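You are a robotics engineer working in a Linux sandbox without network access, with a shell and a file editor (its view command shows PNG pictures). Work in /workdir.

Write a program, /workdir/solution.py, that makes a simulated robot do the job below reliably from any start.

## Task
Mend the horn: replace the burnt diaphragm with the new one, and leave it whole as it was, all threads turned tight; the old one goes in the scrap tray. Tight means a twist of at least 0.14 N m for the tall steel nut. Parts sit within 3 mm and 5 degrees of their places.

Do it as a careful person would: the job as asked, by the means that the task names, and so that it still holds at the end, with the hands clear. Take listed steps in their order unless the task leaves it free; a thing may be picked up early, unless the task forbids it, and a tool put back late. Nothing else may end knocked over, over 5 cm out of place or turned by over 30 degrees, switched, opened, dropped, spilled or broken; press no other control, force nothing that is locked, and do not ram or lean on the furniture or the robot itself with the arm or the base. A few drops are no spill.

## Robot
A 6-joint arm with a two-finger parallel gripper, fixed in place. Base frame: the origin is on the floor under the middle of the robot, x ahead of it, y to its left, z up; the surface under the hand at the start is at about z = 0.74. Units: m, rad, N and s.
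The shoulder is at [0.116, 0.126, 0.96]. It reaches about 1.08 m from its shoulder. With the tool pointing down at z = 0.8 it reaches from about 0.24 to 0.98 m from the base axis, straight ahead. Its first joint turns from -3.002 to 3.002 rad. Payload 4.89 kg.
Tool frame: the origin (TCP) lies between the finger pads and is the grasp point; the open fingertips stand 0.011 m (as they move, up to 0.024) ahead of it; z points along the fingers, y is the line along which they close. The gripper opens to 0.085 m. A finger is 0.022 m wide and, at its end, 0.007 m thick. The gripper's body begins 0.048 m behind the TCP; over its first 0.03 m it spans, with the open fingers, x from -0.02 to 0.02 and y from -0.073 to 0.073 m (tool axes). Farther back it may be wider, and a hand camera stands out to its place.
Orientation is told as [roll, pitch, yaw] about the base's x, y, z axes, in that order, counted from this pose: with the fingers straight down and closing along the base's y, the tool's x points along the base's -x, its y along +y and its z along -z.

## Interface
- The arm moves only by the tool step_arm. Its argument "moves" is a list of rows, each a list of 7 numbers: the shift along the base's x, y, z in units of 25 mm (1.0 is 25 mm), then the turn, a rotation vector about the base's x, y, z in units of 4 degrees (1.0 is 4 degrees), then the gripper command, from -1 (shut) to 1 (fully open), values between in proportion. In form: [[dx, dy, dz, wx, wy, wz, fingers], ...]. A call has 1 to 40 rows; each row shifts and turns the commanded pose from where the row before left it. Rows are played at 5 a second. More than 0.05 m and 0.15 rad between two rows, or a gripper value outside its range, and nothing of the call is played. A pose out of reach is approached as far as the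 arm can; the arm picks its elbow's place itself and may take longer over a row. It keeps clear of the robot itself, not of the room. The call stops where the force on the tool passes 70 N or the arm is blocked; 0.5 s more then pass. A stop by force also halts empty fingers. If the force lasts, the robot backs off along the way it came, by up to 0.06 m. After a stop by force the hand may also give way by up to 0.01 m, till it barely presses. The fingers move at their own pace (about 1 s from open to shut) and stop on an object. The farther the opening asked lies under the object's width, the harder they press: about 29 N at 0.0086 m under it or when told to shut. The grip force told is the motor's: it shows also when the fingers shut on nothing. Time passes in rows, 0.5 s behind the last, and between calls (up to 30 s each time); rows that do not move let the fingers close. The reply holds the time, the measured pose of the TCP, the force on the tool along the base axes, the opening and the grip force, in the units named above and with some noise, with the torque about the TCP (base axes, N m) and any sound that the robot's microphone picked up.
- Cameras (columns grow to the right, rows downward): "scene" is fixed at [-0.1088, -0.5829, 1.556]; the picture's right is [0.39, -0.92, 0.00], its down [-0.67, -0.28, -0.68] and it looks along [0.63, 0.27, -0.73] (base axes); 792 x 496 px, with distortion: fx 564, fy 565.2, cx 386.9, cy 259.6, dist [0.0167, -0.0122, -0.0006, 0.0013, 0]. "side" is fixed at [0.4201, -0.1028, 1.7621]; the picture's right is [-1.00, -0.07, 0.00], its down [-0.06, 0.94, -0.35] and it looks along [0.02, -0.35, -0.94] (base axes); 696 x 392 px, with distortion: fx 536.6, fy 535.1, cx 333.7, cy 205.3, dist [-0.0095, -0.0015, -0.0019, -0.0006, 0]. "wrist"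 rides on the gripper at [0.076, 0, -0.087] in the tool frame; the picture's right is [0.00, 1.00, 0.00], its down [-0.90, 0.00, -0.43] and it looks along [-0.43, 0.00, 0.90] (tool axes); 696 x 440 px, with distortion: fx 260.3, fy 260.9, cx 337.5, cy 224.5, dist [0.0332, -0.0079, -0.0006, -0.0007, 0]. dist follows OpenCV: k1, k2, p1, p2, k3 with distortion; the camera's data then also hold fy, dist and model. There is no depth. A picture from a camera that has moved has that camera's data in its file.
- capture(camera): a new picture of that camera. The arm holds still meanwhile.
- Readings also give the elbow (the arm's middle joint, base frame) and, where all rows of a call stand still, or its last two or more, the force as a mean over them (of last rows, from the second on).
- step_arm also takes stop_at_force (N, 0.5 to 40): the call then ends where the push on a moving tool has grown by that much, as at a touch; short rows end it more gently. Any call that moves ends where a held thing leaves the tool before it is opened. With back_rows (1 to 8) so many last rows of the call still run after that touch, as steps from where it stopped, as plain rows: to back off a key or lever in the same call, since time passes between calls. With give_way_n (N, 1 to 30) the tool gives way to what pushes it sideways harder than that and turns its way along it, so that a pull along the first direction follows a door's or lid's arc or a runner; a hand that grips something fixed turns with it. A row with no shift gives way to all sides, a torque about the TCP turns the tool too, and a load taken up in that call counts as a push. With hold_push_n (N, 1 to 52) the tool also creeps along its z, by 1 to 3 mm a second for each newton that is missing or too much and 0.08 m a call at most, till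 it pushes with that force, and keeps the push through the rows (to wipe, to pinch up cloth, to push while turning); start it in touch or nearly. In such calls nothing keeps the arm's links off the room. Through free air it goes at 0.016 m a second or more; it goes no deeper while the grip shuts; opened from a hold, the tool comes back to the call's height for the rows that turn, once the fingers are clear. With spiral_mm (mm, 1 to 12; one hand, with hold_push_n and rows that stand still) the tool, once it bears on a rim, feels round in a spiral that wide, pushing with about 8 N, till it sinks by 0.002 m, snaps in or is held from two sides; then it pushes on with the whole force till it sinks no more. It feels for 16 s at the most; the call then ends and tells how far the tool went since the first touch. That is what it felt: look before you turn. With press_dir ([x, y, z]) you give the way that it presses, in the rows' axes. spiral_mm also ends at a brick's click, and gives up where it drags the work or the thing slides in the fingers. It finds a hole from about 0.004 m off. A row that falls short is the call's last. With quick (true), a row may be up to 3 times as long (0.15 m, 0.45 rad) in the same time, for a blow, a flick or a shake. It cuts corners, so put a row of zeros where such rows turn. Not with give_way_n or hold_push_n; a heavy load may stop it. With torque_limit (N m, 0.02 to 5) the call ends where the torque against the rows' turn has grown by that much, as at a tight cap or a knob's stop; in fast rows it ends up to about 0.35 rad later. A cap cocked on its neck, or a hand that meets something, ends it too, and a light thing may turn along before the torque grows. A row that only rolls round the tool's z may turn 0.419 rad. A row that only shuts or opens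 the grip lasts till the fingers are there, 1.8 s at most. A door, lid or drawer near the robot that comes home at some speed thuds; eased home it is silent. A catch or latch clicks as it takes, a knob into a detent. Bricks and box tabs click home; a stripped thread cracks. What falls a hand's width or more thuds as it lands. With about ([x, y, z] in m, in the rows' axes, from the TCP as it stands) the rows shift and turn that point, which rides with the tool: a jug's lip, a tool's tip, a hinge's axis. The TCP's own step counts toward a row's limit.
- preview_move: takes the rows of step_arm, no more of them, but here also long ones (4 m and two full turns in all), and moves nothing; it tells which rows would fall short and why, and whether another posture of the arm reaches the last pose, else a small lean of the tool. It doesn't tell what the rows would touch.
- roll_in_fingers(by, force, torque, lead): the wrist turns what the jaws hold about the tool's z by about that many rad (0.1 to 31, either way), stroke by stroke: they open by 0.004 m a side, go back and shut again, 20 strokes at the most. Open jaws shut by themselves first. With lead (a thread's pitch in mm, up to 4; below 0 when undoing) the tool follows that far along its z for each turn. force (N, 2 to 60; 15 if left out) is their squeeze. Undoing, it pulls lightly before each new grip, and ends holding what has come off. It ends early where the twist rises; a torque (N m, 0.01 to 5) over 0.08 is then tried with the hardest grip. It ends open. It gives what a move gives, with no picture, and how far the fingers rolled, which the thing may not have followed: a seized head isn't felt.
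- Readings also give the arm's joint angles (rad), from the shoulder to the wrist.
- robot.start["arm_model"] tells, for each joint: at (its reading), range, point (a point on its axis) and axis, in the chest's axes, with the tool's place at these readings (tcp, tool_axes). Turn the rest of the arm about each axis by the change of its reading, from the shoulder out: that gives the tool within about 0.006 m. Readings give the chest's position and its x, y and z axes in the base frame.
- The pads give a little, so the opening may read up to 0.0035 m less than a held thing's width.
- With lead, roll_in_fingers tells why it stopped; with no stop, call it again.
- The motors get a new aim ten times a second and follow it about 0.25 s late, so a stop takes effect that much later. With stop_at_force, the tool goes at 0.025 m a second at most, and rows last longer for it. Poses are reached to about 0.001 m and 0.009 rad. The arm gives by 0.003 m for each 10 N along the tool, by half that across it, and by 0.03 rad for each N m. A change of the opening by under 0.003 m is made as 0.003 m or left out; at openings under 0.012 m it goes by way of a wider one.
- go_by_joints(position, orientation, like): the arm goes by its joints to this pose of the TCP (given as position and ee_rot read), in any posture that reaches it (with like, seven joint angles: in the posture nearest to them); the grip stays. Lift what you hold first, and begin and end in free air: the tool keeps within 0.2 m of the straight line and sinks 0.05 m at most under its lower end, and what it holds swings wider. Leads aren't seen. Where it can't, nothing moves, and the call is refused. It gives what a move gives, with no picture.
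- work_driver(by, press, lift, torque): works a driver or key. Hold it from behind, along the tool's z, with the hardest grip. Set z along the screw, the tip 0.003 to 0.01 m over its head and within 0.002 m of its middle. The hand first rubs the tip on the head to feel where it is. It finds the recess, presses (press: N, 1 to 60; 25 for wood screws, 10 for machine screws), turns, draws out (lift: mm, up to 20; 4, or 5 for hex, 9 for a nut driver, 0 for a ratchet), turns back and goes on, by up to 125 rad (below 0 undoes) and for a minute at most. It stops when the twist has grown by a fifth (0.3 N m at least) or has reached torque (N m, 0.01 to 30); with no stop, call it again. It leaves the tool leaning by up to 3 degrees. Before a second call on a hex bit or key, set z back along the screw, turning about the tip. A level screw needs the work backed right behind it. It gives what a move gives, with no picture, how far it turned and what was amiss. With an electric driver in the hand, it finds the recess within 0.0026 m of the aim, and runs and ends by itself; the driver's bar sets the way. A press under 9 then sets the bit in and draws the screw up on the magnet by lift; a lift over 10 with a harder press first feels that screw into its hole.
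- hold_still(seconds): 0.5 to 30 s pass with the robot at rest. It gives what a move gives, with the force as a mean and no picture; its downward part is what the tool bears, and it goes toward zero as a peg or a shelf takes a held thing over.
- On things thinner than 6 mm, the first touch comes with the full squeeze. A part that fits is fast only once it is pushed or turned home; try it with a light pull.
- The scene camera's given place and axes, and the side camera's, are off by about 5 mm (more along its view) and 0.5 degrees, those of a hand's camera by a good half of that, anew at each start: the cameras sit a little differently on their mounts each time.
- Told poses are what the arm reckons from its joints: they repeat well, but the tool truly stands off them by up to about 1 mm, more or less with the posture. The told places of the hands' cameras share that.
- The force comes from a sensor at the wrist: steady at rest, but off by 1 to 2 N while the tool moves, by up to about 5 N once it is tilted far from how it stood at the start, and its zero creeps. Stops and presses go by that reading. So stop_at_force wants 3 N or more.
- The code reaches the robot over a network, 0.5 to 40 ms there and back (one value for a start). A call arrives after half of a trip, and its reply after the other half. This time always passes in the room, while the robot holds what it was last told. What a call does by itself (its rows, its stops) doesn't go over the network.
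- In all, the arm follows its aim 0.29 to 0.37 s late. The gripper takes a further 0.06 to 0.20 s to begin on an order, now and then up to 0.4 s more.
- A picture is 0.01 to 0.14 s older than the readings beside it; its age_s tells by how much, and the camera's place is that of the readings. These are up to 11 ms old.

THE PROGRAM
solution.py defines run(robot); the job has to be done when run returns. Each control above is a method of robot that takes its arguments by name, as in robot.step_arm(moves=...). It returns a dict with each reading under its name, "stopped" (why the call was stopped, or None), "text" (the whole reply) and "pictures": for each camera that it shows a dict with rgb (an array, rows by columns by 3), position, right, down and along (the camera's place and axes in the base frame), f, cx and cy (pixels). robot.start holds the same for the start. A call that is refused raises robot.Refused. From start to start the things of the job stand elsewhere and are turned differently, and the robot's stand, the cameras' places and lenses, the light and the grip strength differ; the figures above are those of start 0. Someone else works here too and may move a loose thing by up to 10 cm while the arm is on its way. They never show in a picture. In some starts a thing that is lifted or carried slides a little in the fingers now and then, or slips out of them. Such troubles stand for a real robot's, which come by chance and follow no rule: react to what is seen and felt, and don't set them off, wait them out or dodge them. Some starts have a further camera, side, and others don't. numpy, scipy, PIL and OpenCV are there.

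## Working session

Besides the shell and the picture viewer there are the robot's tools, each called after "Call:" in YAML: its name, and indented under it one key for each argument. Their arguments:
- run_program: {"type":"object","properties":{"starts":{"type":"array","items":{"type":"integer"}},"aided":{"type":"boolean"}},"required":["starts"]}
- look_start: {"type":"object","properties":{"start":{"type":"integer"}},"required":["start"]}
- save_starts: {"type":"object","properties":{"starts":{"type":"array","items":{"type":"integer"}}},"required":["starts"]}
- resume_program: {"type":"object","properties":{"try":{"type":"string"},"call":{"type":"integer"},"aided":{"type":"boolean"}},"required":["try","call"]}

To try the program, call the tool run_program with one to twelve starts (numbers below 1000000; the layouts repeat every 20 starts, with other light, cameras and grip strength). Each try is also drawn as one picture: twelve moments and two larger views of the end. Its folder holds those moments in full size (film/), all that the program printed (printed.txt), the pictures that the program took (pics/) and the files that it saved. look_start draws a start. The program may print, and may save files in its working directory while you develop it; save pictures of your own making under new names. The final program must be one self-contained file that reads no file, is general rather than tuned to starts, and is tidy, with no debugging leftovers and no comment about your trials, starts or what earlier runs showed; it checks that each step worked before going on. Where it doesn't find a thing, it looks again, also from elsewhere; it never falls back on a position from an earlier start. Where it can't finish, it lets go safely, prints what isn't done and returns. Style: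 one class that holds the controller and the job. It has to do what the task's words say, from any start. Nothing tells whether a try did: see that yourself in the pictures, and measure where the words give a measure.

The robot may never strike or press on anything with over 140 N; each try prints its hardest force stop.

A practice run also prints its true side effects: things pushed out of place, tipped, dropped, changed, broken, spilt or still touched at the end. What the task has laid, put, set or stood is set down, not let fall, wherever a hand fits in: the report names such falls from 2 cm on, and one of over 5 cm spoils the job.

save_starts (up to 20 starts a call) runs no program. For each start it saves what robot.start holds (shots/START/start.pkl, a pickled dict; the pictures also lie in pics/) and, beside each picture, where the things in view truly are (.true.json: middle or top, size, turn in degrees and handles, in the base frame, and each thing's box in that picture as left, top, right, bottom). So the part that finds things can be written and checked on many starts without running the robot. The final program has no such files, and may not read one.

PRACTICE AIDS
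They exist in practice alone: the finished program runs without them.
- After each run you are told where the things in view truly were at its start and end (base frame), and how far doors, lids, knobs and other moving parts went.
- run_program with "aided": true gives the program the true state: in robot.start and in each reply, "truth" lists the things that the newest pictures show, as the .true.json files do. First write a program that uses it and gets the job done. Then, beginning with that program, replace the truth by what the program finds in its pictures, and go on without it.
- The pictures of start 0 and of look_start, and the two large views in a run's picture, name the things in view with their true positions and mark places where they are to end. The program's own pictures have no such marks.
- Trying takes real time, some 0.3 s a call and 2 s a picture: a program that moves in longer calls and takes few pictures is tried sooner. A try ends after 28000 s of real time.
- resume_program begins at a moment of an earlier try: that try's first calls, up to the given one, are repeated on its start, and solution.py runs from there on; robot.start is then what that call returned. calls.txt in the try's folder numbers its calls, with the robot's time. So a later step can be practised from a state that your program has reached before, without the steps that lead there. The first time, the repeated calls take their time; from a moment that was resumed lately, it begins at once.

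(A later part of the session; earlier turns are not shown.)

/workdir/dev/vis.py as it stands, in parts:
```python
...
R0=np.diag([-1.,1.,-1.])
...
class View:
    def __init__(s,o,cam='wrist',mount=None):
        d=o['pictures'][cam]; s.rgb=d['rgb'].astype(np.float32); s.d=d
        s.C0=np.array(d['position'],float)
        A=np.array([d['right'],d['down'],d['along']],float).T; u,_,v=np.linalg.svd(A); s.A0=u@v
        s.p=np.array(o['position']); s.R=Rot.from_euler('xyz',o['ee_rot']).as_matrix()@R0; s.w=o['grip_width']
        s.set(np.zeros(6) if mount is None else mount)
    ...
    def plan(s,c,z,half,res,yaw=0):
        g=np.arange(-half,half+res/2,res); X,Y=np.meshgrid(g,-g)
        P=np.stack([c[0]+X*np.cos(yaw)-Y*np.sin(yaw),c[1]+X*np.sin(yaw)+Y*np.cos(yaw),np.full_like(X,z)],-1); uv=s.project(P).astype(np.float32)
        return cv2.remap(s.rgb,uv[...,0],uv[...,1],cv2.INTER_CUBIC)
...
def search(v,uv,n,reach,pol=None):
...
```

View /workdir/dev/a.png

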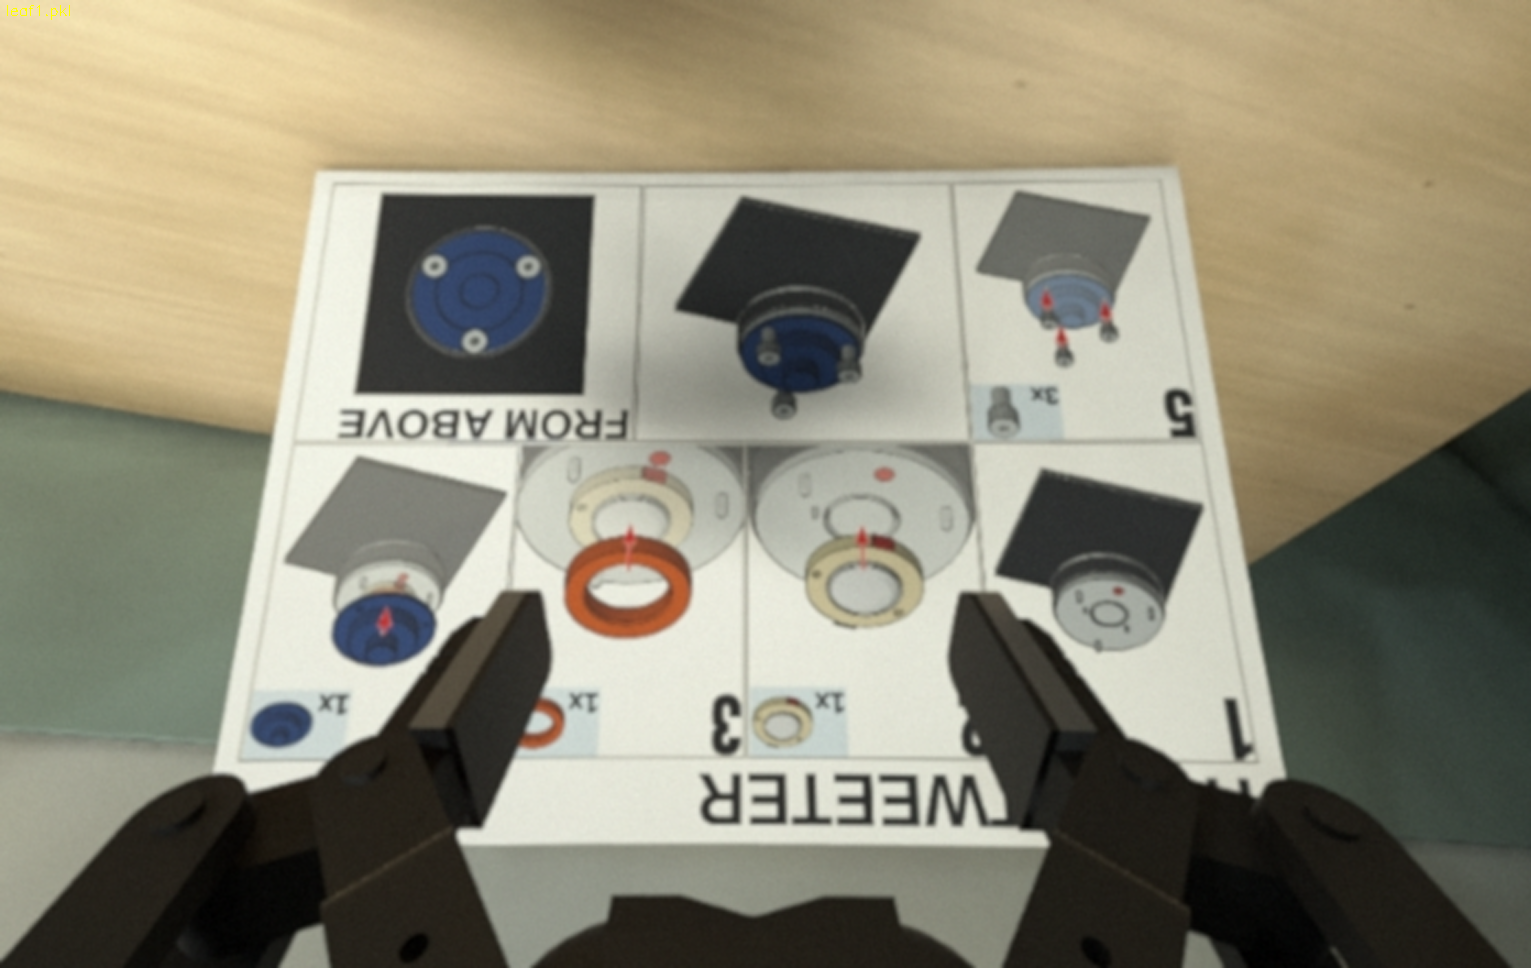

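```bash
cd /workdir; ls; ls dev runs; cat dev/base.py; cat dev/vis.py; cat dev/g1.py
```

```text
dev
pics
runs
shots
solution.py
start0
dev:
a.png
an.py
b.png
base.py
g1.py
list.py
m0.png
m18.png
m9.png
mont.py
vis.py

runs:
002_start9
003_start9
004_start9
005_start9
006_start9
007_start9
008_start9
009_start9
010_start0
010_start1
010_start10
010_start12
010_start15
010_start19
010_start2
010_start9
import numpy as np, cv2, pickle, json, time
from scipy.spatial.transform import Rotation as Rot
R0=np.diag([-1.,1.,-1.])
def rot_of(rpy): return Rot.from_euler('xyz',rpy).as_matrix()@R0
def down(yaw,pitch=0.): return Rot.from_euler('z',yaw).as_matrix()@Rot.from_euler('y',pitch).as_matrix()@R0
class B:
    def __init__(s,robot):
        s.r=robot; s.last=robot.start; s.p=np.array(robot.start['position']); s.R=rot_of(robot.start['ee_rot']); s.g=1. ; s.n=0
    def note(s,o,tag=''):
        s.last=o
        print(tag,'t',o['time_s'],'p',o['position'],'r',o['ee_rot'],'F',o['force'],'T',o['wrist_torque'],'w',o['grip_width'],'gf',o['grip_force'],'stop',o['stopped'])
        extra=[l for l in o['text'].split('\n') if l.split(':')[0] not in ('time_s','position','ee_rot','force','wrist_torque','grip_width','grip_force','elbow','chest position','chest axes')]
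        print('     ',extra, list(o.get('pictures',{})))
        return o
    def sync(s):
        s.p=np.array(s.last['position']); s.R=rot_of(s.last['ee_rot'])
    def move(s,p=None,R=None,g=None,step=0.04,astep=0.14,tail=0,**kw):
        p=s.p if p is None else np.array(p,float); R=s.R if R is None else R
        if g is not None: s.g=g
        d=p-s.p; w=Rot.from_matrix(R@s.R.T).as_rotvec()
        n=max(1,int(np.ceil(max(np.linalg.norm(d)/step,np.linalg.norm(w)/astep))))
        row=list(d/n/0.025)+list(w/n/np.radians(4))+[s.g]
        rows=[[float(x) for x in row]]*n+[[0]*6+[float(s.g)]]*tail
        while rows:
            o=s.r.step_arm(moves=rows[:40],**kw); rows=rows[40:]
            s.note(o,'move')
            if o['stopped']: s.sync(); return o
        s.p=p; s.R=R
        return o
    def grip(s,w):
        return s.move(g=float(np.clip(w/0.085*2-1,-1,1)))
    def cap(s,name=None,cam='wrist'):
        o=s.r.capture(camera=cam); s.last=o
        if name:
            pickle.dump(o,open(name+'.pkl','wb'))
        return o['pictures'][cam]
    def tr(s,*names):
        for t in s.last.get('truth',[]):
            if any(n in t['name'] for n in names): print('   TRUE',t['name'],t.get('centre'),t.get('size'),t.get('yaw'),t.get('tilt'),t.get('foot_top_z'))
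    def yaw(s): return np.arctan2(-s.R[1,0],-s.R[0,0])
    def turn(s,yaw,p=None):
        # turn by way of the wrist's middle
        cur=s.yaw(); 
        n=max(1,int(np.ceil(abs(yaw-cur)/2.)))
        p0=s.p.copy(); p=p0 if p is None else np.array(p)
        for k in range(1,n+1): o=s.move(p0+(p-p0)*k/n,down(cur+(yaw-cur)*k/n))
        return o
    def fine(s,p,R,n=4,tol=0.0002):
        p=np.array(p,float)
        for k in range(n):
            m=np.array(s.last['position']); Rm=rot_of(s.last['ee_rot'])
            w=Rot.from_matrix(R@Rm.T).as_rotvec()
            if np.linalg.norm(p-m)<tol and np.linalg.norm(w)<0.003: break
            s.move(s.p+(p-m),Rot.from_rotvec(w).as_matrix()@s.R)
    def settle(s,p,R,rise=0.005):
        p=np.array(p,float)
        r=np.array([p[0]-0.06,p[1],0.]); r/=np.linalg.norm(r); t=np.cross([0,0,1.],r)
        dp=np.array([0,0,rise])+0.0015*t; dw=0.012*r+np.array([0,0,-0.012])
        def at(k): return p+k*dp, Rot.from_rotvec(k*dw).as_matrix()@R
        s.move(*at(2)); s.move(*at(1))
        e=np.array(s.last['position'])-s.p; ew=Rot.from_matrix(rot_of(s.last['ee_rot'])@s.R.T).as_rotvec()
        s.move(p-e,Rot.from_rotvec(-ew).as_matrix()@R)
        print('SETTLED',np.round((np.array(s.last['position'])-p)*1000,2),np.round(Rot.from_matrix(rot_of(s.last['ee_rot'])@R.T).as_rotvec(),4))
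    def spin(s,a,dz=0,rate=0.41,**kw):
        n=max(1,int(np.ceil(abs(a)/rate)))
        z=s.R[:,2]
        row=[0,0,dz/n/0.025]+list(-z*a/n/np.radians(4))+[s.g]
        o=s.note(s.r.step_arm(moves=[[float(x) for x in row]]*n,**kw),'spin')
        if o['stopped'] or 'hold_push_n' in kw: s.sync()
        else: s.p=s.p+[0,0,dz]; s.R=Rot.from_rotvec(-z*a).as_matrix()@s.R
        return o
import numpy as np, cv2, pickle
from scipy.spatial.transform import Rotation as Rot
from scipy.ndimage import gaussian_filter1d
R0=np.diag([-1.,1.,-1.])
def rv(w): return cv2.Rodrigues(np.asarray(w,float))[0]
class View:
    def __init__(s,o,cam='wrist',mount=None):
        d=o['pictures'][cam]; s.rgb=d['rgb'].astype(np.float32); s.d=d
        s.C0=np.array(d['position'],float)
        A=np.array([d['right'],d['down'],d['along']],float).T; u,_,v=np.linalg.svd(A); s.A0=u@v
        s.p=np.array(o['position']); s.R=Rot.from_euler('xyz',o['ee_rot']).as_matrix()@R0; s.w=o['grip_width']
        s.set(np.zeros(6) if mount is None else mount)
    def set(s,m): s.C=s.C0+s.A0@m[:3]; s.A=s.A0@rv(m[3:])
    def project(s,P):
        q=(P-s.C)@s.A; z=np.maximum(q[...,2],1e-3); x=q[...,0]/z; y=q[...,1]/z
        k1,k2,p1,p2,k3=s.d['dist']; r=np.minimum(x*x+y*y,3.); g=1+r*(k1+r*(k2+r*k3))
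        return np.stack([s.d['f']*(x*g+2*p1*x*y+p2*(r+2*x*x))+s.d['cx'], s.d['fy']*(y*g+p1*(r+2*y*y)+2*p2*x*y)+s.d['cy']],-1)
    def plan(s,c,z,half,res,yaw=0):
        g=np.arange(-half,half+res/2,res); X,Y=np.meshgrid(g,-g)
        P=np.stack([c[0]+X*np.cos(yaw)-Y*np.sin(yaw),c[1]+X*np.sin(yaw)+Y*np.cos(yaw),np.full_like(X,z)],-1); uv=s.project(P).astype(np.float32)
        return cv2.remap(s.rgb,uv[...,0],uv[...,1],cv2.INTER_CUBIC)
def load(f,cam='wrist',mount=None): return View(pickle.load(open(f,'rb')),cam,mount)
def circle(r,z,x=0,y=0,n=None):
    n=n or int(np.clip(r*2400,12,96)); a=np.arange(n)*2*np.pi/n
    return np.c_[x+r*np.cos(a),y+r*np.sin(a),np.full(n,z)], np.c_[-np.sin(a),np.cos(a),np.zeros(n)]
def hidden(P,C,cyls):
    h=np.zeros(len(P),bool); D=C-P
    for x,y,r,z0,z1 in cyls:
        e=P[:,:2]-[x,y]; dz=np.where(np.abs(D[:,2])<1e-9,1e-9,D[:,2])
        ta=(z0+2e-4-P[:,2])/dz; tb=(z1-2e-4-P[:,2])/dz
        lo=np.maximum(np.minimum(ta,tb),0); hi=np.minimum(np.maximum(ta,tb),1)
        t=np.clip(-(e*D[:,:2]).sum(1)/((D[:,:2]**2).sum(1)+1e-12),lo,hi)
        h|=(hi>lo)&(np.linalg.norm(e+t[:,None]*D[:,:2],axis=1)<r-1e-4)
    return h
def hand(v,P,m=0.002):
    # fingers as boxes in the tool frame
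    C=(v.C-v.p)@v.R; Q=(P-v.p)@v.R; D=C-Q; D[np.abs(D)<1e-9]=1e-9
    tip=np.interp(v.w,[0,.02,.03,.056,.085],[.024,.024,.0234,.0196,.011]); h=np.zeros(len(P),bool); w=v.w/2
    boxes=[((-.02,-.075,-.1),(.02,.075,-.04))]
    for sg in (1,-1):
        for y0,y1,z0,z1,x in ((w,w+.007,tip-.04,tip,.011),(w+.004,w+.02,-.05,tip-.017,.014),(w,.075,-.06,tip-.036,.02)):
            ys=sorted((sg*y0,sg*y1)); boxes.append(((-x,ys[0],z0),(x,ys[1],z1)))
    for lo,hi in boxes:
        a=(np.array(lo)-m-Q)/D; b=(np.array(hi)+m-Q)/D
        h|=np.maximum(np.minimum(a,b).max(1),0)<np.minimum(np.maximum(a,b).min(1),1)
    return h
def search(v,uv,n,reach,pol=None):
    s=np.arange(-reach-2,reach+2.01,0.5); t=np.c_[-n[:,1],n[:,0]]
    prof=0
    for k in (-.8,0,.8):
        g=(uv[:,None]+s[None,:,None]*n[:,None]+k*t[:,None]).astype(np.float32)
        prof=prof+cv2.remap(v.rgb,g[...,0],g[...,1],cv2.INTER_LINEAR)/3
    d=gaussian_filter1d(prof,1.3,axis=1,order=1)*2
    mag=np.linalg.norm(d,axis=2)
    if pol is not None: mag=np.where(pol[:,None]*d.sum(2)<0,0,mag)
    c=mag[:,1:-1]; peak=(c>=mag[:,:-2])&(c>mag[:,2:])&(np.abs(s[1:-1])<=reach)
    sc=peak*c*np.exp(-.5*(s[1:-1]/reach)**2)
    i=sc.argmax(1)+1; r=np.arange(len(uv)); a,b,c=mag[r,i-1],mag[r,i],mag[r,i+1]
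    off=s[i]+0.25*(a-c)/np.minimum(a-2*b+c,-1e-6)
    st=np.where(sc.max(1)>0,b,0)
    return np.where(st>0,off,0),st
def fit(views,model,x0,sig,reaches=(5,3,2,1.5,1.5),draw=None):
    # model(x)->(list of (P,T,pol,name), cyls, R, t, mount)
    x=np.array(x0,float); sig=np.array(sig,float); free=np.flatnonzero(sig>0)
    def world(x):
        E,cy,R,t,m=model(x); P=np.vstack([e[0] for e in E]); T=np.vstack([e[1] for e in E])
        for v in views: v.set(m)
        return P@R.T+t,T@R.T,P,cy,R,t,np.concatenate([np.full(len(e[0]),e[2]) for e in E]),np.concatenate([[e[3]]*len(e[0]) for e in E])
    for reach in reaches:
        W,T,P,cy,R,t,pol,names=world(x); obs=[]
        for v in views:
            uv=v.project(W); tt=v.project(W+T*1e-4)-uv; tt/=np.linalg.norm(tt,axis=1)[:,None]; n=np.c_[-tt[:,1],tt[:,0]]
            H,Wd=v.rgb.shape[:2]
            ok=~hidden(P,(v.C-t)@R,cy)&~hand(v,W)&(uv>4).all(1)&(uv<[Wd-5,H-5]).all(1)
            i=np.flatnonzero(ok); off,st=search(v,uv[i],n[i],reach,pol[i]); obs.append((i,uv[i]+off[:,None]*n[i],n[i],st))
        def res(x):
            W=world(x)[0]; return np.concatenate([((v.project(W[i])-q)*n).sum(1) for v,(i,q,n,st) in zip(views,obs)])
        st=np.concatenate([o[3] for o in obs]); w0=st**2/(st**2+25)
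        r=res(x); J=np.array([(res(x+np.eye(len(x))[k]*1e-5)-r)/1e-5 for k in free]).T; dx=np.zeros(len(free))
        for it in range(5):
            rr=r+J@dx; w=w0/(1+(rr/(reach/4))**2)/0.25
            Hh=J.T@(J*w[:,None])+np.diag(1/sig[free]**2)
            dx=np.linalg.solve(Hh,-J.T@(w*r)-(x-x0)[free]/sig[free]**2)
        x[free]+=dx
    r=res(x); nm=np.concatenate([names[o[0]] for o in obs])
    info={k:(int((nm==k).sum()),round(float(np.mean((st[nm==k]>3)&(abs(r[nm==k])<.7))),2),round(float(np.median(r[nm==k])),2),round(float(np.median(st[nm==k])))) for k in dict.fromkeys(nm)}
    if draw:
        W=world(x)[0]; ims=[]
        for v,(i,q,n,s_) in zip(views,obs):
            uv=v.project(W[i]); c=(uv.min(0)+uv.max(0))/2; h=(uv.max(0)-uv.min(0)).max()/2+10; k=320/h
            M=np.array([[k,0,320-k*c[0]],[0,k,320-k*c[1]]]); im=cv2.warpAffine((v.rgb[...,::-1]/255)**.7*255,M,(640,640),flags=cv2.INTER_CUBIC).clip(0,255).astype(np.uint8)
            for a in uv: cv2.circle(im,tuple(int(z*16) for z in M@np.r_[a,1]),16,(0,255,0),-1,16,4)
            ims.append(im)
        while len(ims)%3: ims.append(ims[0]*0)
        cv2.imwrite(draw,np.vstack([np.hstack(ims[i:i+3]) for i in range(0,len(ims),3)]))
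    return x,info
import sys; sys.path.insert(0,'dev')
from vis import *
np.set_printoptions(linewidth=200,suppress=True,precision=2)
def square(h,z,n=24):
    P=[];T=[]
    for k in range(4):
        a=k*np.pi/2; o=np.array([np.cos(a),np.sin(a),0]); t=np.array([-np.sin(a),np.cos(a),0])
        P.append(o*h+np.linspace(-.93,.93,n)[:,None]*h*t+[0,0,z]); T.append(np.tile(t,(n,1)))
    return np.vstack(P),np.vstack(T)
names='x y z yaw  mx my mz ma mb mc R rn rh half zb rf zf rk rs zs'.split()
def model(x):
    p=dict(zip(names,x)); E=[]; cy=[(0,0,.052,.07,.105),(0,0,p['rf'],.105,p['zf']),(0,0,p['rs'],.11,p['zs']),(0,0,p['rk'],.12,.143)]
    for k in range(3):
        a=k*2*np.pi/3; X,Y=p['R']*np.cos(a),p['R']*np.sin(a)
        E+=[(*circle(p['rn'],.143,X,Y,24),0,'nut'),(*circle(p['rh'],.143,X,Y,12),1,'hole')]; cy+=[(X,Y,.0105,.125,.143),(X,Y,.007,.11,.127)]
    E+=[(*square(p['half'],p['zb']),1,'base'),(*circle(p['rf'],p['zf'],n=90),0,'flange'),(*circle(p['rk'],.143,n=36),0,'knob'),(*circle(p['rs'],p['zs'],n=60),0,'step')]
    return E,cy,rv([0,0,p['yaw']]),x[:3],x[4:10]
if __name__=='__main__':
  out={}
  for s in (9,0,1,2,10,12,15,19):
    V=[load(f'runs/010_start{s}/v{k}.pkl') for k in range(6)]
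    o=pickle.load(open(f'runs/010_start{s}/v0.pkl','rb')); t=[t for t in o['truth'] if 'cover' in t['name']][0]
    zt=pickle.load(open(f'runs/010_start{s}/touch.pkl','rb'))['position'][2]-.024-.143
    x0=np.r_[t['centre'][:2],zt,np.radians(t['yaw']+90),np.zeros(6),.042,.01,.0027,.085,.004,.051,.11,.015,.033,.127]
    sig=np.r_[.003,.003,0,.03,[.003]*3,[.006]*3,np.zeros(10)]
    x,info=fit(V,model,x0,sig,(8,6,4,3,2))
    sig[10:]=.002; sig[10]=0
    x,info=fit(V,model,x,sig,(3,2,1.5,1.5),draw='dev/a.png' if s==9 else None)
    print(s,(x[:4]-x0[:4])*1000,x[4:10]*1000,x[10:]*1000); print('    ',info); out[s]=x
  pickle.dump(out,open('dev/cal.pkl','wb'))
```

```bash
cd /workdir; cat solution.py | tail -60; cat dev/mont.py; ls runs/010_start9 runs/010_start9/pics; cat runs/010_start9/printed.txt | head -50
```

```text
            o=s.r.step_arm(moves=rows[:40],**kw); rows=rows[40:]
            s.note(o,'move')
            if o['stopped']: s.sync(); return o
        s.p=p; s.R=R
        return o
    def grip(s,w):
        return s.move(g=float(np.clip(w/0.085*2-1,-1,1)))
    def cap(s,name=None,cam='wrist'):
        o=s.r.capture(camera=cam); s.last=o
        if name:
            pickle.dump(o,open(name+'.pkl','wb'))
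        return o['pictures'][cam]
    def tr(s,*names):
        for t in s.last.get('truth',[]):
            if any(n in t['name'] for n in names): print('   TRUE',t['name'],t.get('centre'),t.get('size'),t.get('yaw'),t.get('tilt'),t.get('foot_top_z'))
    def yaw(s): return np.arctan2(-s.R[1,0],-s.R[0,0])
    def turn(s,yaw,p=None):
        # turn by way of the wrist's middle
        cur=s.yaw(); 
        n=max(1,int(np.ceil(abs(yaw-cur)/2.)))
        p0=s.p.copy(); p=p0 if p is None else np.array(p)
        for k in range(1,n+1): o=s.move(p0+(p-p0)*k/n,down(cur+(yaw-cur)*k/n))
        return o
    def fine(s,p,R,n=4,tol=0.0002):
        p=np.array(p,float)
        for k in range(n):
            m=np.array(s.last['position']); Rm=rot_of(s.last['ee_rot'])
            w=Rot.from_matrix(R@Rm.T).as_rotvec()
            if np.linalg.norm(p-m)<tol and np.linalg.norm(w)<0.003: break
            s.move(s.p+(p-m),Rot.from_rotvec(w).as_matrix()@s.R)
    def settle(s,p,R,rise=0.005):
        p=np.array(p,float)
        r=np.array([p[0]-0.06,p[1],0.]); r/=np.linalg.norm(r); t=np.cross([0,0,1.],r)
        dp=np.array([0,0,rise])+0.0015*t; dw=0.012*r+np.array([0,0,-0.012])
        def at(k): return p+k*dp, Rot.from_rotvec(k*dw).as_matrix()@R
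        s.move(*at(2)); s.move(*at(1))
        e=np.array(s.last['position'])-s.p; ew=Rot.from_matrix(rot_of(s.last['ee_rot'])@s.R.T).as_rotvec()
        s.move(p-e,Rot.from_rotvec(-ew).as_matrix()@R)
        print('SETTLED',np.round((np.array(s.last['position'])-p)*1000,2),np.round(Rot.from_matrix(rot_of(s.last['ee_rot'])@R.T).as_rotvec(),4))
    def spin(s,a,dz=0,rate=0.41,**kw):
        n=max(1,int(np.ceil(abs(a)/rate)))
        z=s.R[:,2]
        row=[0,0,dz/n/0.025]+list(-z*a/n/np.radians(4))+[s.g]
        o=s.note(s.r.step_arm(moves=[[float(x) for x in row]]*n,**kw),'spin')
        if o['stopped'] or 'hold_push_n' in kw: s.sync()
        else: s.p=s.p+[0,0,dz]; s.R=Rot.from_rotvec(-z*a).as_matrix()@s.R
        return o
def run(robot):
    b=B(robot); b.note=lambda o,tag='': (setattr(b,'last',o),o)[1]
    T={t['name']:t for t in robot.start['truth']}
    H=np.array(T['blue rear cover']['centre'][:2]+[0.74])
    j1=np.arctan2(H[1],H[0]-0.06)-np.arcsin(0.133/np.hypot(H[1],H[0]-0.06))
    b.move(np.r_[b.p[:2],max(b.p[2],1.05)]); b.move(H+[0,0,0.31],down(j1))
    b.cap('v0'); b.spin(2.1); b.cap('v1'); b.spin(-4.2); b.cap('v2')
    b.move(H+[0,0,0.175]); b.cap('v3'); b.spin(2.1); b.cap('v4'); b.spin(2.1); b.cap('v5'); b.spin(-2.1)
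    b.grip(0.012); b.move(H+[0,0,0.16],step=0.002,stop_at_force=3); print(b.last['position'],b.last['grip_width'],b.last['force']); b.cap('touch')
    b.move(H+[0,0,0.2]); b.grip(0.085)
    D=np.array(T['new diaphragm']['centre'][:2]+[0.74]); y=np.radians(T['new diaphragm']['yaw']+90)
    b.move(D+[0,0,0.2],down(y)); b.cap('d0'); b.move(D+[0,0,0.08]); b.cap('d1'); b.move(D+[0,0,0.2])
    b.cap('sc','scene')
import sys,cv2,numpy as np,pickle
# usage: mont.py out cols scale [crop x0,y0,x1,y1|-] files...
out,cols,sc,crop=sys.argv[1],int(sys.argv[2]),float(sys.argv[3]),sys.argv[4]
ims=[]
for f in sys.argv[5:]:
    if f.endswith('.pkl'):
        o=pickle.load(open(f,'rb')); o=o.get('pictures',{'w':o}); im=list(o.values())[0]['rgb'][:,:,::-1].copy()
    else: im=cv2.imread(f)
    if crop!='-':
        x0,y0,x1,y1=map(int,crop.split(',')); im=im[y0:y1,x0:x1]
    im=cv2.resize(im,None,fx=sc,fy=sc,interpolation=cv2.INTER_CUBIC if sc>1 else cv2.INTER_AREA)
    cv2.putText(im,f.split('/')[-1],(5,15),0,0.5,(0,255,255),1); ims.append(im)
h=max(i.shape[0] for i in ims); w=max(i.shape[1] for i in ims)
ims=[cv2.copyMakeBorder(i,0,h-i.shape[0],0,w-i.shape[1],0) for i in ims]
while len(ims)%cols: ims.append(np.zeros_like(ims[0]))
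cv2.imwrite(out,np.vstack([np.hstack(ims[i:i+cols]) for i in range(0,len(ims),cols)]))
runs/010_start9:
calls.txt
d0.pkl
d1.pkl
film
film.png
pics
printed.txt
sc.pkl
solution.py
touch.pkl
v0.pkl
v1.pkl
v2.pkl
v3.pkl
v4.pkl
v5.pkl

runs/010_start9/pics:
000_scene.json
000_scene.png
000_side.json
000_side.png
000_wrist.json
000_wrist.png
003_wrist.json
003_wrist.png
005_wrist.json
005_wrist.png
008_wrist.json
008_wrist.png
010_wrist.json
010_wrist.png
012_wrist.json
012_wrist.png
015_wrist.json
015_wrist.png
020_wrist.json
020_wrist.png
024_wrist.json
024_wrist.png
027_wrist.json
027_wrist.png
029_scene.json
029_scene.png
[0.5834, 0.2601, 0.9071] 0.0124 [0.6, -0.5, 0.0]
```

```bash
cd /workdir; python - <<'E'
import re
s=open('dev/vis.py').read()
s=s.replace("""        s.p=np.array(o['position']); s.R=Rot.from_euler('xyz',o['ee_rot']).as_matrix()@R0; s.w=o['grip_width']
""","""        s.w=w
        if st is not None:
            d0=st['pictures']['wrist']; Rs=Rot.from_euler('xyz',st['ee_rot']).as_matrix()@R0
            Am=Rs.T@np.array([d0['right'],d0['down'],d0['along']],float).T; u,_,v=np.linalg.svd(Am); Am=u@v
            cm=Rs.T@(np.array(d0['position'])-st['position']); s.R=s.A0@Am.T; s.p=s.C0-s.R@cm
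""").replace("def __init__(s,o,cam='wrist',mount=None):","def __init__(s,o,cam='wrist',mount=None,st=None,w=.085):")
s=s.replace("def load(f,cam='wrist',mount=None): return View(pickle.load(open(f,'rb')),cam,mount)",
"""def load(f,cam='wrist',mount=None,w=.085):
    import re
    n=re.search(r'start(\\d+)',f).group(1)
    return View(pickle.load(open(f,'rb')),cam,mount,pickle.load(open(f'shots/{n}/start.pkl','rb')),w)""")
open('dev/vis.py','w').write(s)
s=open('dev/g1.py').read()
s=s.replace("zt=pickle.load(open(f'runs/010_start{s}/touch.pkl','rb'))['position'][2]-.024-.143","zt=eval(open(f'runs/010_start{s}/printed.txt').read().split(']')[0]+']')[2]-.024-.143")
open('dev/g1.py','w').write(s)
E
time python dev/g1.py
```

```text
9 [ 0.2  -0.14  0.    1.69] [-0.51  0.04 -1.44  1.72 -6.35 -2.22] [ 42.     9.77   2.35  84.84   6.82  51.08 109.81  15.23  33.06 127.48]
     {np.str_('nut'): (432, 0.73, 0.01, 35), np.str_('hole'): (216, 0.81, 0.08, 41), np.str_('base'): (429, 0.91, -0.02, 38), np.str_('flange'): (414, 0.69, -0.01, 29), np.str_('knob'): (216, 0.75, 0.0, 8), np.str_('step'): (297, 0.53, 0.01, 6)}
0 [ 0.09 -0.66  0.    0.27] [-0.2  -2.05  7.07 -5.24  3.76  0.73] [ 42.     9.53   2.67  84.97   6.51  51.56 109.18  15.04  33.04 127.09]
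     {np.str_('nut'): (432, 0.82, -0.01, 45), np.str_('hole'): (216, 0.99, 0.05, 60), np.str_('base'): (418, 0.99, -0.0, 51), np.str_('flange'): (412, 0.71, -0.03, 47), np.str_('knob'): (216, 0.58, 0.01, 13), np.str_('step'): (289, 0.73, 0.0, 7)}
1 [ 0.35 -0.1   0.   -2.11] [ 1.41 -2.43  4.86  1.24 -1.8   1.65] [ 42.     9.64   2.54  84.86   6.78  51.35 109.46  15.03  32.98 127.31]
     {np.str_('nut'): (432, 0.75, -0.01, 39), np.str_('hole'): (216, 0.93, 0.07, 45), np.str_('base'): (423, 1.0, -0.0, 43), np.str_('flange'): (416, 0.73, -0.01, 43), np.str_('knob'): (216, 0.74, 0.04, 10), np.str_('step'): (295, 0.7, 0.0, 8)}
2 [ 0.48 -0.62  0.   -1.09] [-2.37  1.98  3.24 -3.97  0.25  2.77] [ 42.     9.57   2.55  84.8    7.2   52.18 108.2   14.99  33.19 127.06]
     {np.str_('nut'): (432, 0.8, -0.03, 46), np.str_('hole'): (216, 0.83, 0.03, 58), np.str_('base'): (425, 0.94, 0.0, 52), np.str_('flange'): (425, 0.76, 0.02, 54), np.str_('knob'): (216, 0.6, 0.05, 13), np.str_('step'): (297, 0.62, -0.01, 9)}
10 [ 0.84 -0.24  0.   -4.29] [ 3.28 -2.02 -0.75 -0.7   4.87  6.14] [ 42.     9.59   2.49  84.8    7.04  51.77 108.75  15.17  33.1  127.16]
     {np.str_('nut'): (432, 0.78, -0.03, 34), np.str_('hole'): (216, 0.82, 0.08, 38), np.str_('base'): (423, 0.98, 0.0, 38), np.str_('flange'): (413, 0.63, -0.0, 34), np.str_('knob'): (216, 0.62, -0.0, 9), np.str_('step'): (289, 0.56, 0.03, 6)}
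12 [ 0.98 -0.44  0.   -6.83] [ 0.27 -0.72  1.38 -7.2  -1.86  2.35] [ 42.     9.6    2.58  84.97   6.71  51.69 108.99  15.14  33.05 127.04]
     {np.str_('nut'): (432, 0.77, -0.01, 45), np.str_('hole'): (216, 0.93, 0.08, 48), np.str_('base'): (420, 1.0, -0.01, 46), np.str_('flange'): (417, 0.69, -0.05, 42), np.str_('knob'): (216, 0.63, 0.0, 9), np.str_('step'): (291, 0.69, 0.03, 7)}
15 [-0.29  0.68  0.   -4.45] [-1.79  1.62  7.77 -2.77  2.22  1.35] [ 42.     9.7    2.48  84.8    7.01  51.31 109.56  15.13  33.02 127.33]
     {np.str_('nut'): (432, 0.77, 0.0, 44), np.str_('hole'): (216, 0.93, 0.13, 51), np.str_('base'): (426, 1.0, 0.0, 46), np.str_('flange'): (412, 0.67, -0.04, 43), np.str_('knob'): (216, 0.75, 0.01, 10), np.str_('step'): (297, 0.69, 0.01, 8)}
19 [ 0.1  -0.06  0.   -1.44] [-0.52  0.24 -2.66 -5.99  0.04 -0.71] [ 42.     9.56   2.63  84.76   7.19  52.12 108.2   14.99  33.   127.16]
     {np.str_('nut'): (431, 0.78, -0.04, 47), np.str_('hole'): (216, 1.0, 0.05, 59), np.str_('base'): (425, 1.0, -0.02, 54), np.str_('flange'): (427, 0.79, -0.01, 49), np.str_('knob'): (216, 0.75, 0.01, 13), np.str_('step'): (297, 0.73, -0.01, 9)}
real	0m3.252s
user	0m2.369s
sys	0m0.270s
```

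View /workdir/dev/a.png

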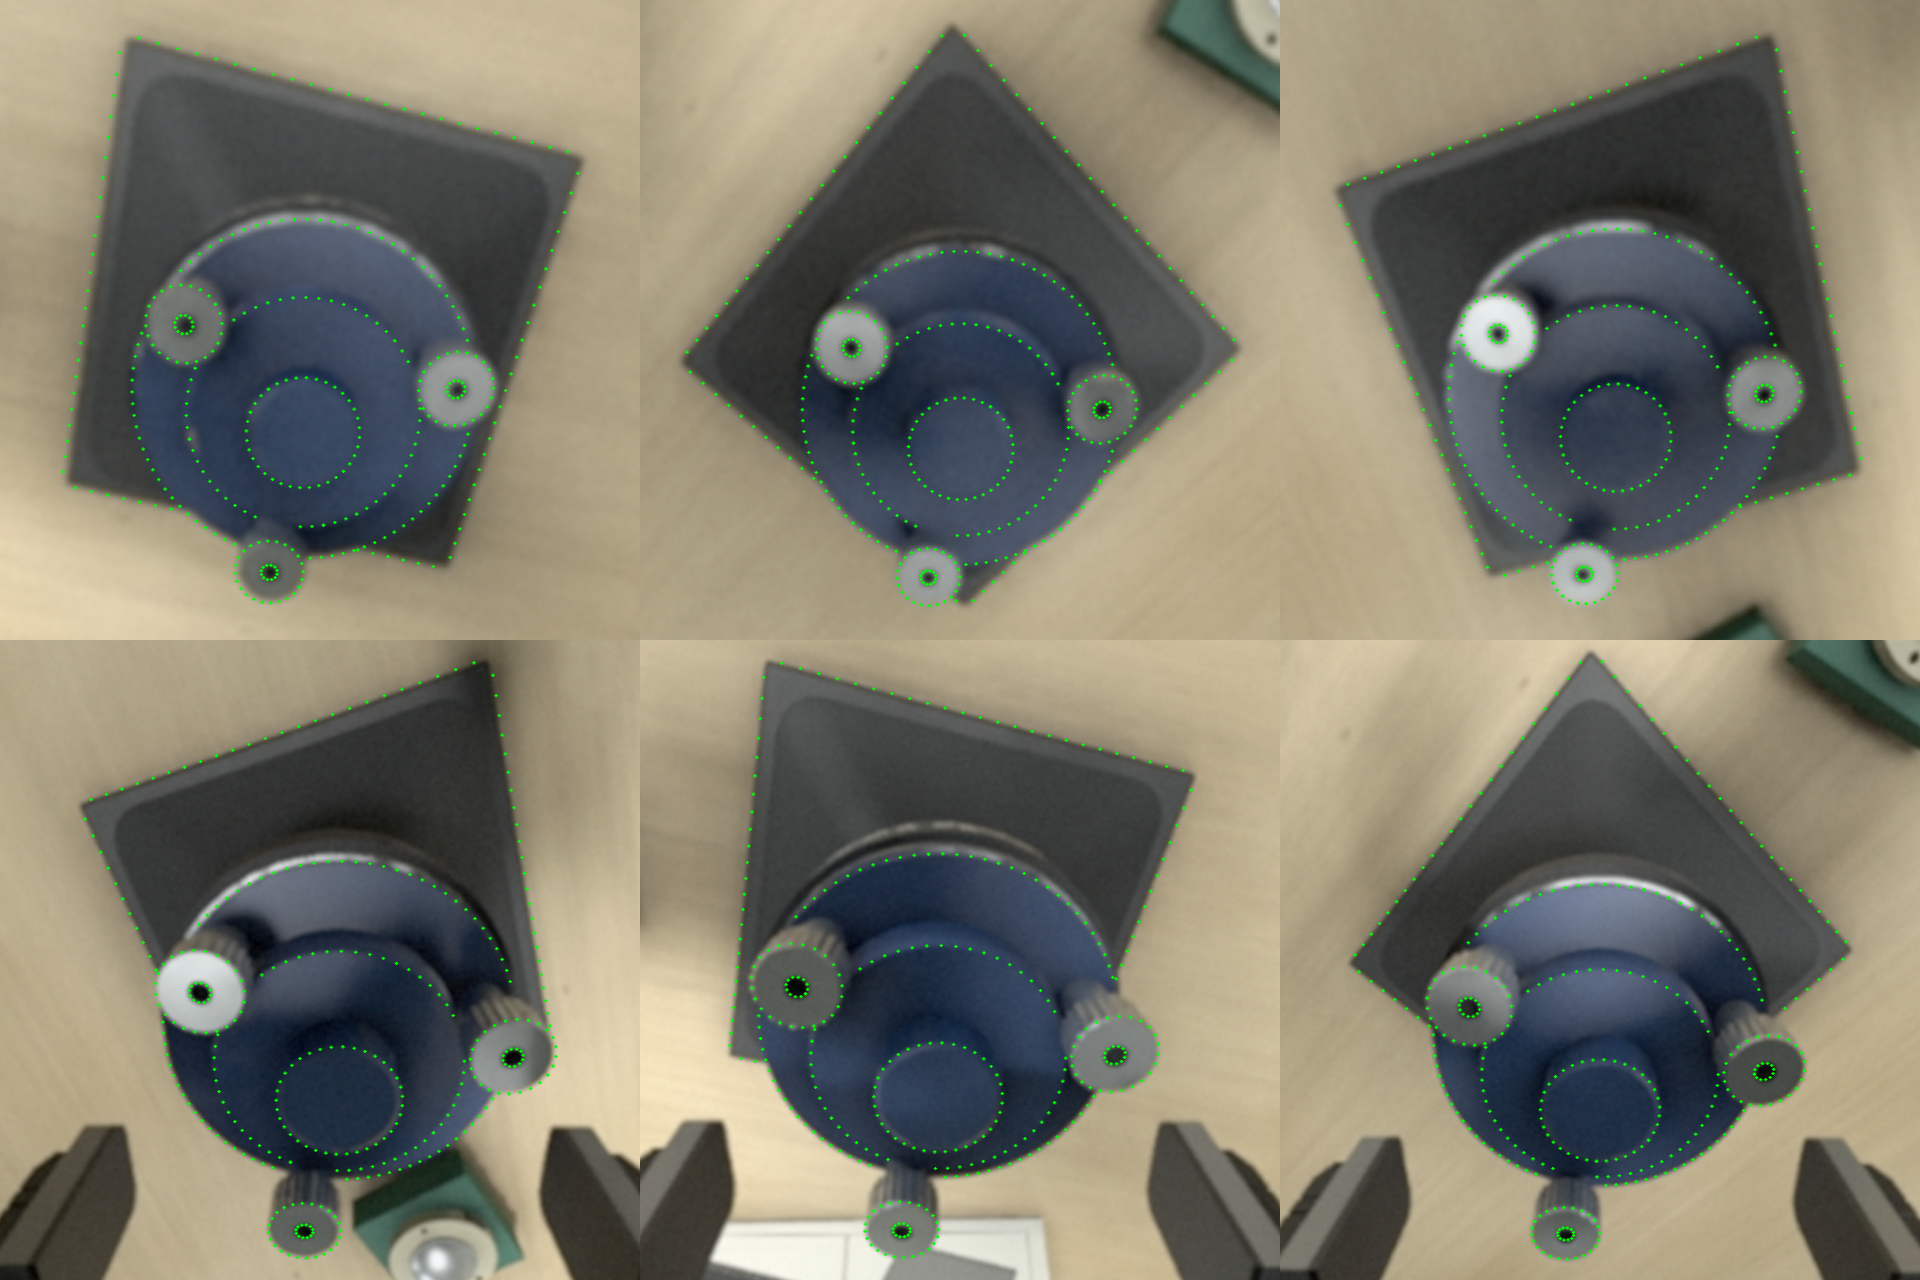

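```bash
cd /workdir; ls runs/005_start9/*.pkl runs/006_start9/*.pkl runs/007_start9/*.pkl runs/008_start9/*.pkl runs/009_start9/*.pkl | tr '\n' ' '; cat > dev/g2.py <<'E'
import sys; sys.path.insert(0,'dev')
from vis import *
cal=pickle.load(open('dev/cal.pkl','rb'))
x=cal[9]; m=x[4:10]
def show(im,g=.7): return ((im[...,::-1].clip(0,255)/255)**g*255).astype(np.uint8)
ims=[]
for f,z in [('006_start9/seat0',.105),('006_start9/seat1',.105),('006_start9/seat2',.105),('006_start9/old0',.113),('006_start9/old2',.113),('006_start9/old4',.113)]:
    v=load(f'runs/{f}.pkl',mount=m); print(f,v.p-x[:3])
    im=show(v.plan(x[:2],x[2]+z,.06,.0002,x[3]))
    for k in range(-50,51,10):
        cv2.line(im,(300+k*5,297),(300+k*5,303),(0,255,0)); cv2.line(im,(297,300+k*5),(303,300+k*5),(0,255,0))
    ims.append(im)
cv2.imwrite('dev/a.png',np.vstack([np.hstack(ims[:3]),np.hstack(ims[3:])]))
E
python dev/g2.py
```

```text
runs/005_start9/cover0.pkl runs/005_start9/cover1.pkl runs/005_start9/cover2.pkl runs/005_start9/cover3.pkl runs/005_start9/cover4.pkl runs/005_start9/held0.pkl runs/005_start9/held1.pkl runs/005_start9/held2.pkl runs/005_start9/open0.pkl runs/005_start9/open1.pkl runs/005_start9/open2.pkl runs/005_start9/put0.pkl runs/005_start9/put1.pkl runs/005_start9/put2.pkl runs/006_start9/new0.pkl runs/006_start9/new1.pkl runs/006_start9/new2.pkl runs/006_start9/new3.pkl runs/006_start9/new4.pkl runs/006_start9/new5.pkl runs/006_start9/old0.pkl runs/006_start9/old1.pkl runs/006_start9/old2.pkl runs/006_start9/old3.pkl runs/006_start9/old4.pkl runs/006_start9/old5.pkl runs/006_start9/ring3.pkl runs/006_start9/ring4.pkl runs/006_start9/ring49.pkl runs/006_start9/ring52.pkl runs/006_start9/ring55.pkl runs/006_start9/ring58.pkl runs/006_start9/ringup.pkl runs/006_start9/seat0.pkl runs/006_start9/seat1.pkl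 runs/006_start9/seat2.pkl runs/006_start9/seat3.pkl runs/007_start9/in.pkl runs/007_start9/seated.pkl runs/008_start9/c0.pkl runs/008_start9/c1.pkl runs/008_start9/c2.pkl runs/008_start9/c3.pkl runs/008_start9/n0.pkl runs/008_start9/n1.pkl runs/008_start9/n2.pkl runs/008_start9/r0.pkl runs/008_start9/r1.pkl runs/008_start9/r2.pkl runs/008_start9/r3.pkl runs/009_start9/log.pkl 006_start9/seat0 [-0.00072933 -0.00055505  0.13445955]
006_start9/seat1 [ 0.03935334 -0.00056404  0.13454429]
006_start9/seat2 [ 0.0750031 -0.0003956  0.1048   ]
006_start9/old0 [-0.00078782 -0.00115363  0.14424493]
006_start9/old2 [-0.00067004 -0.00040363  0.12712397]
006_start9/old4 [-0.11503598 -0.32633602  0.04369336]
```

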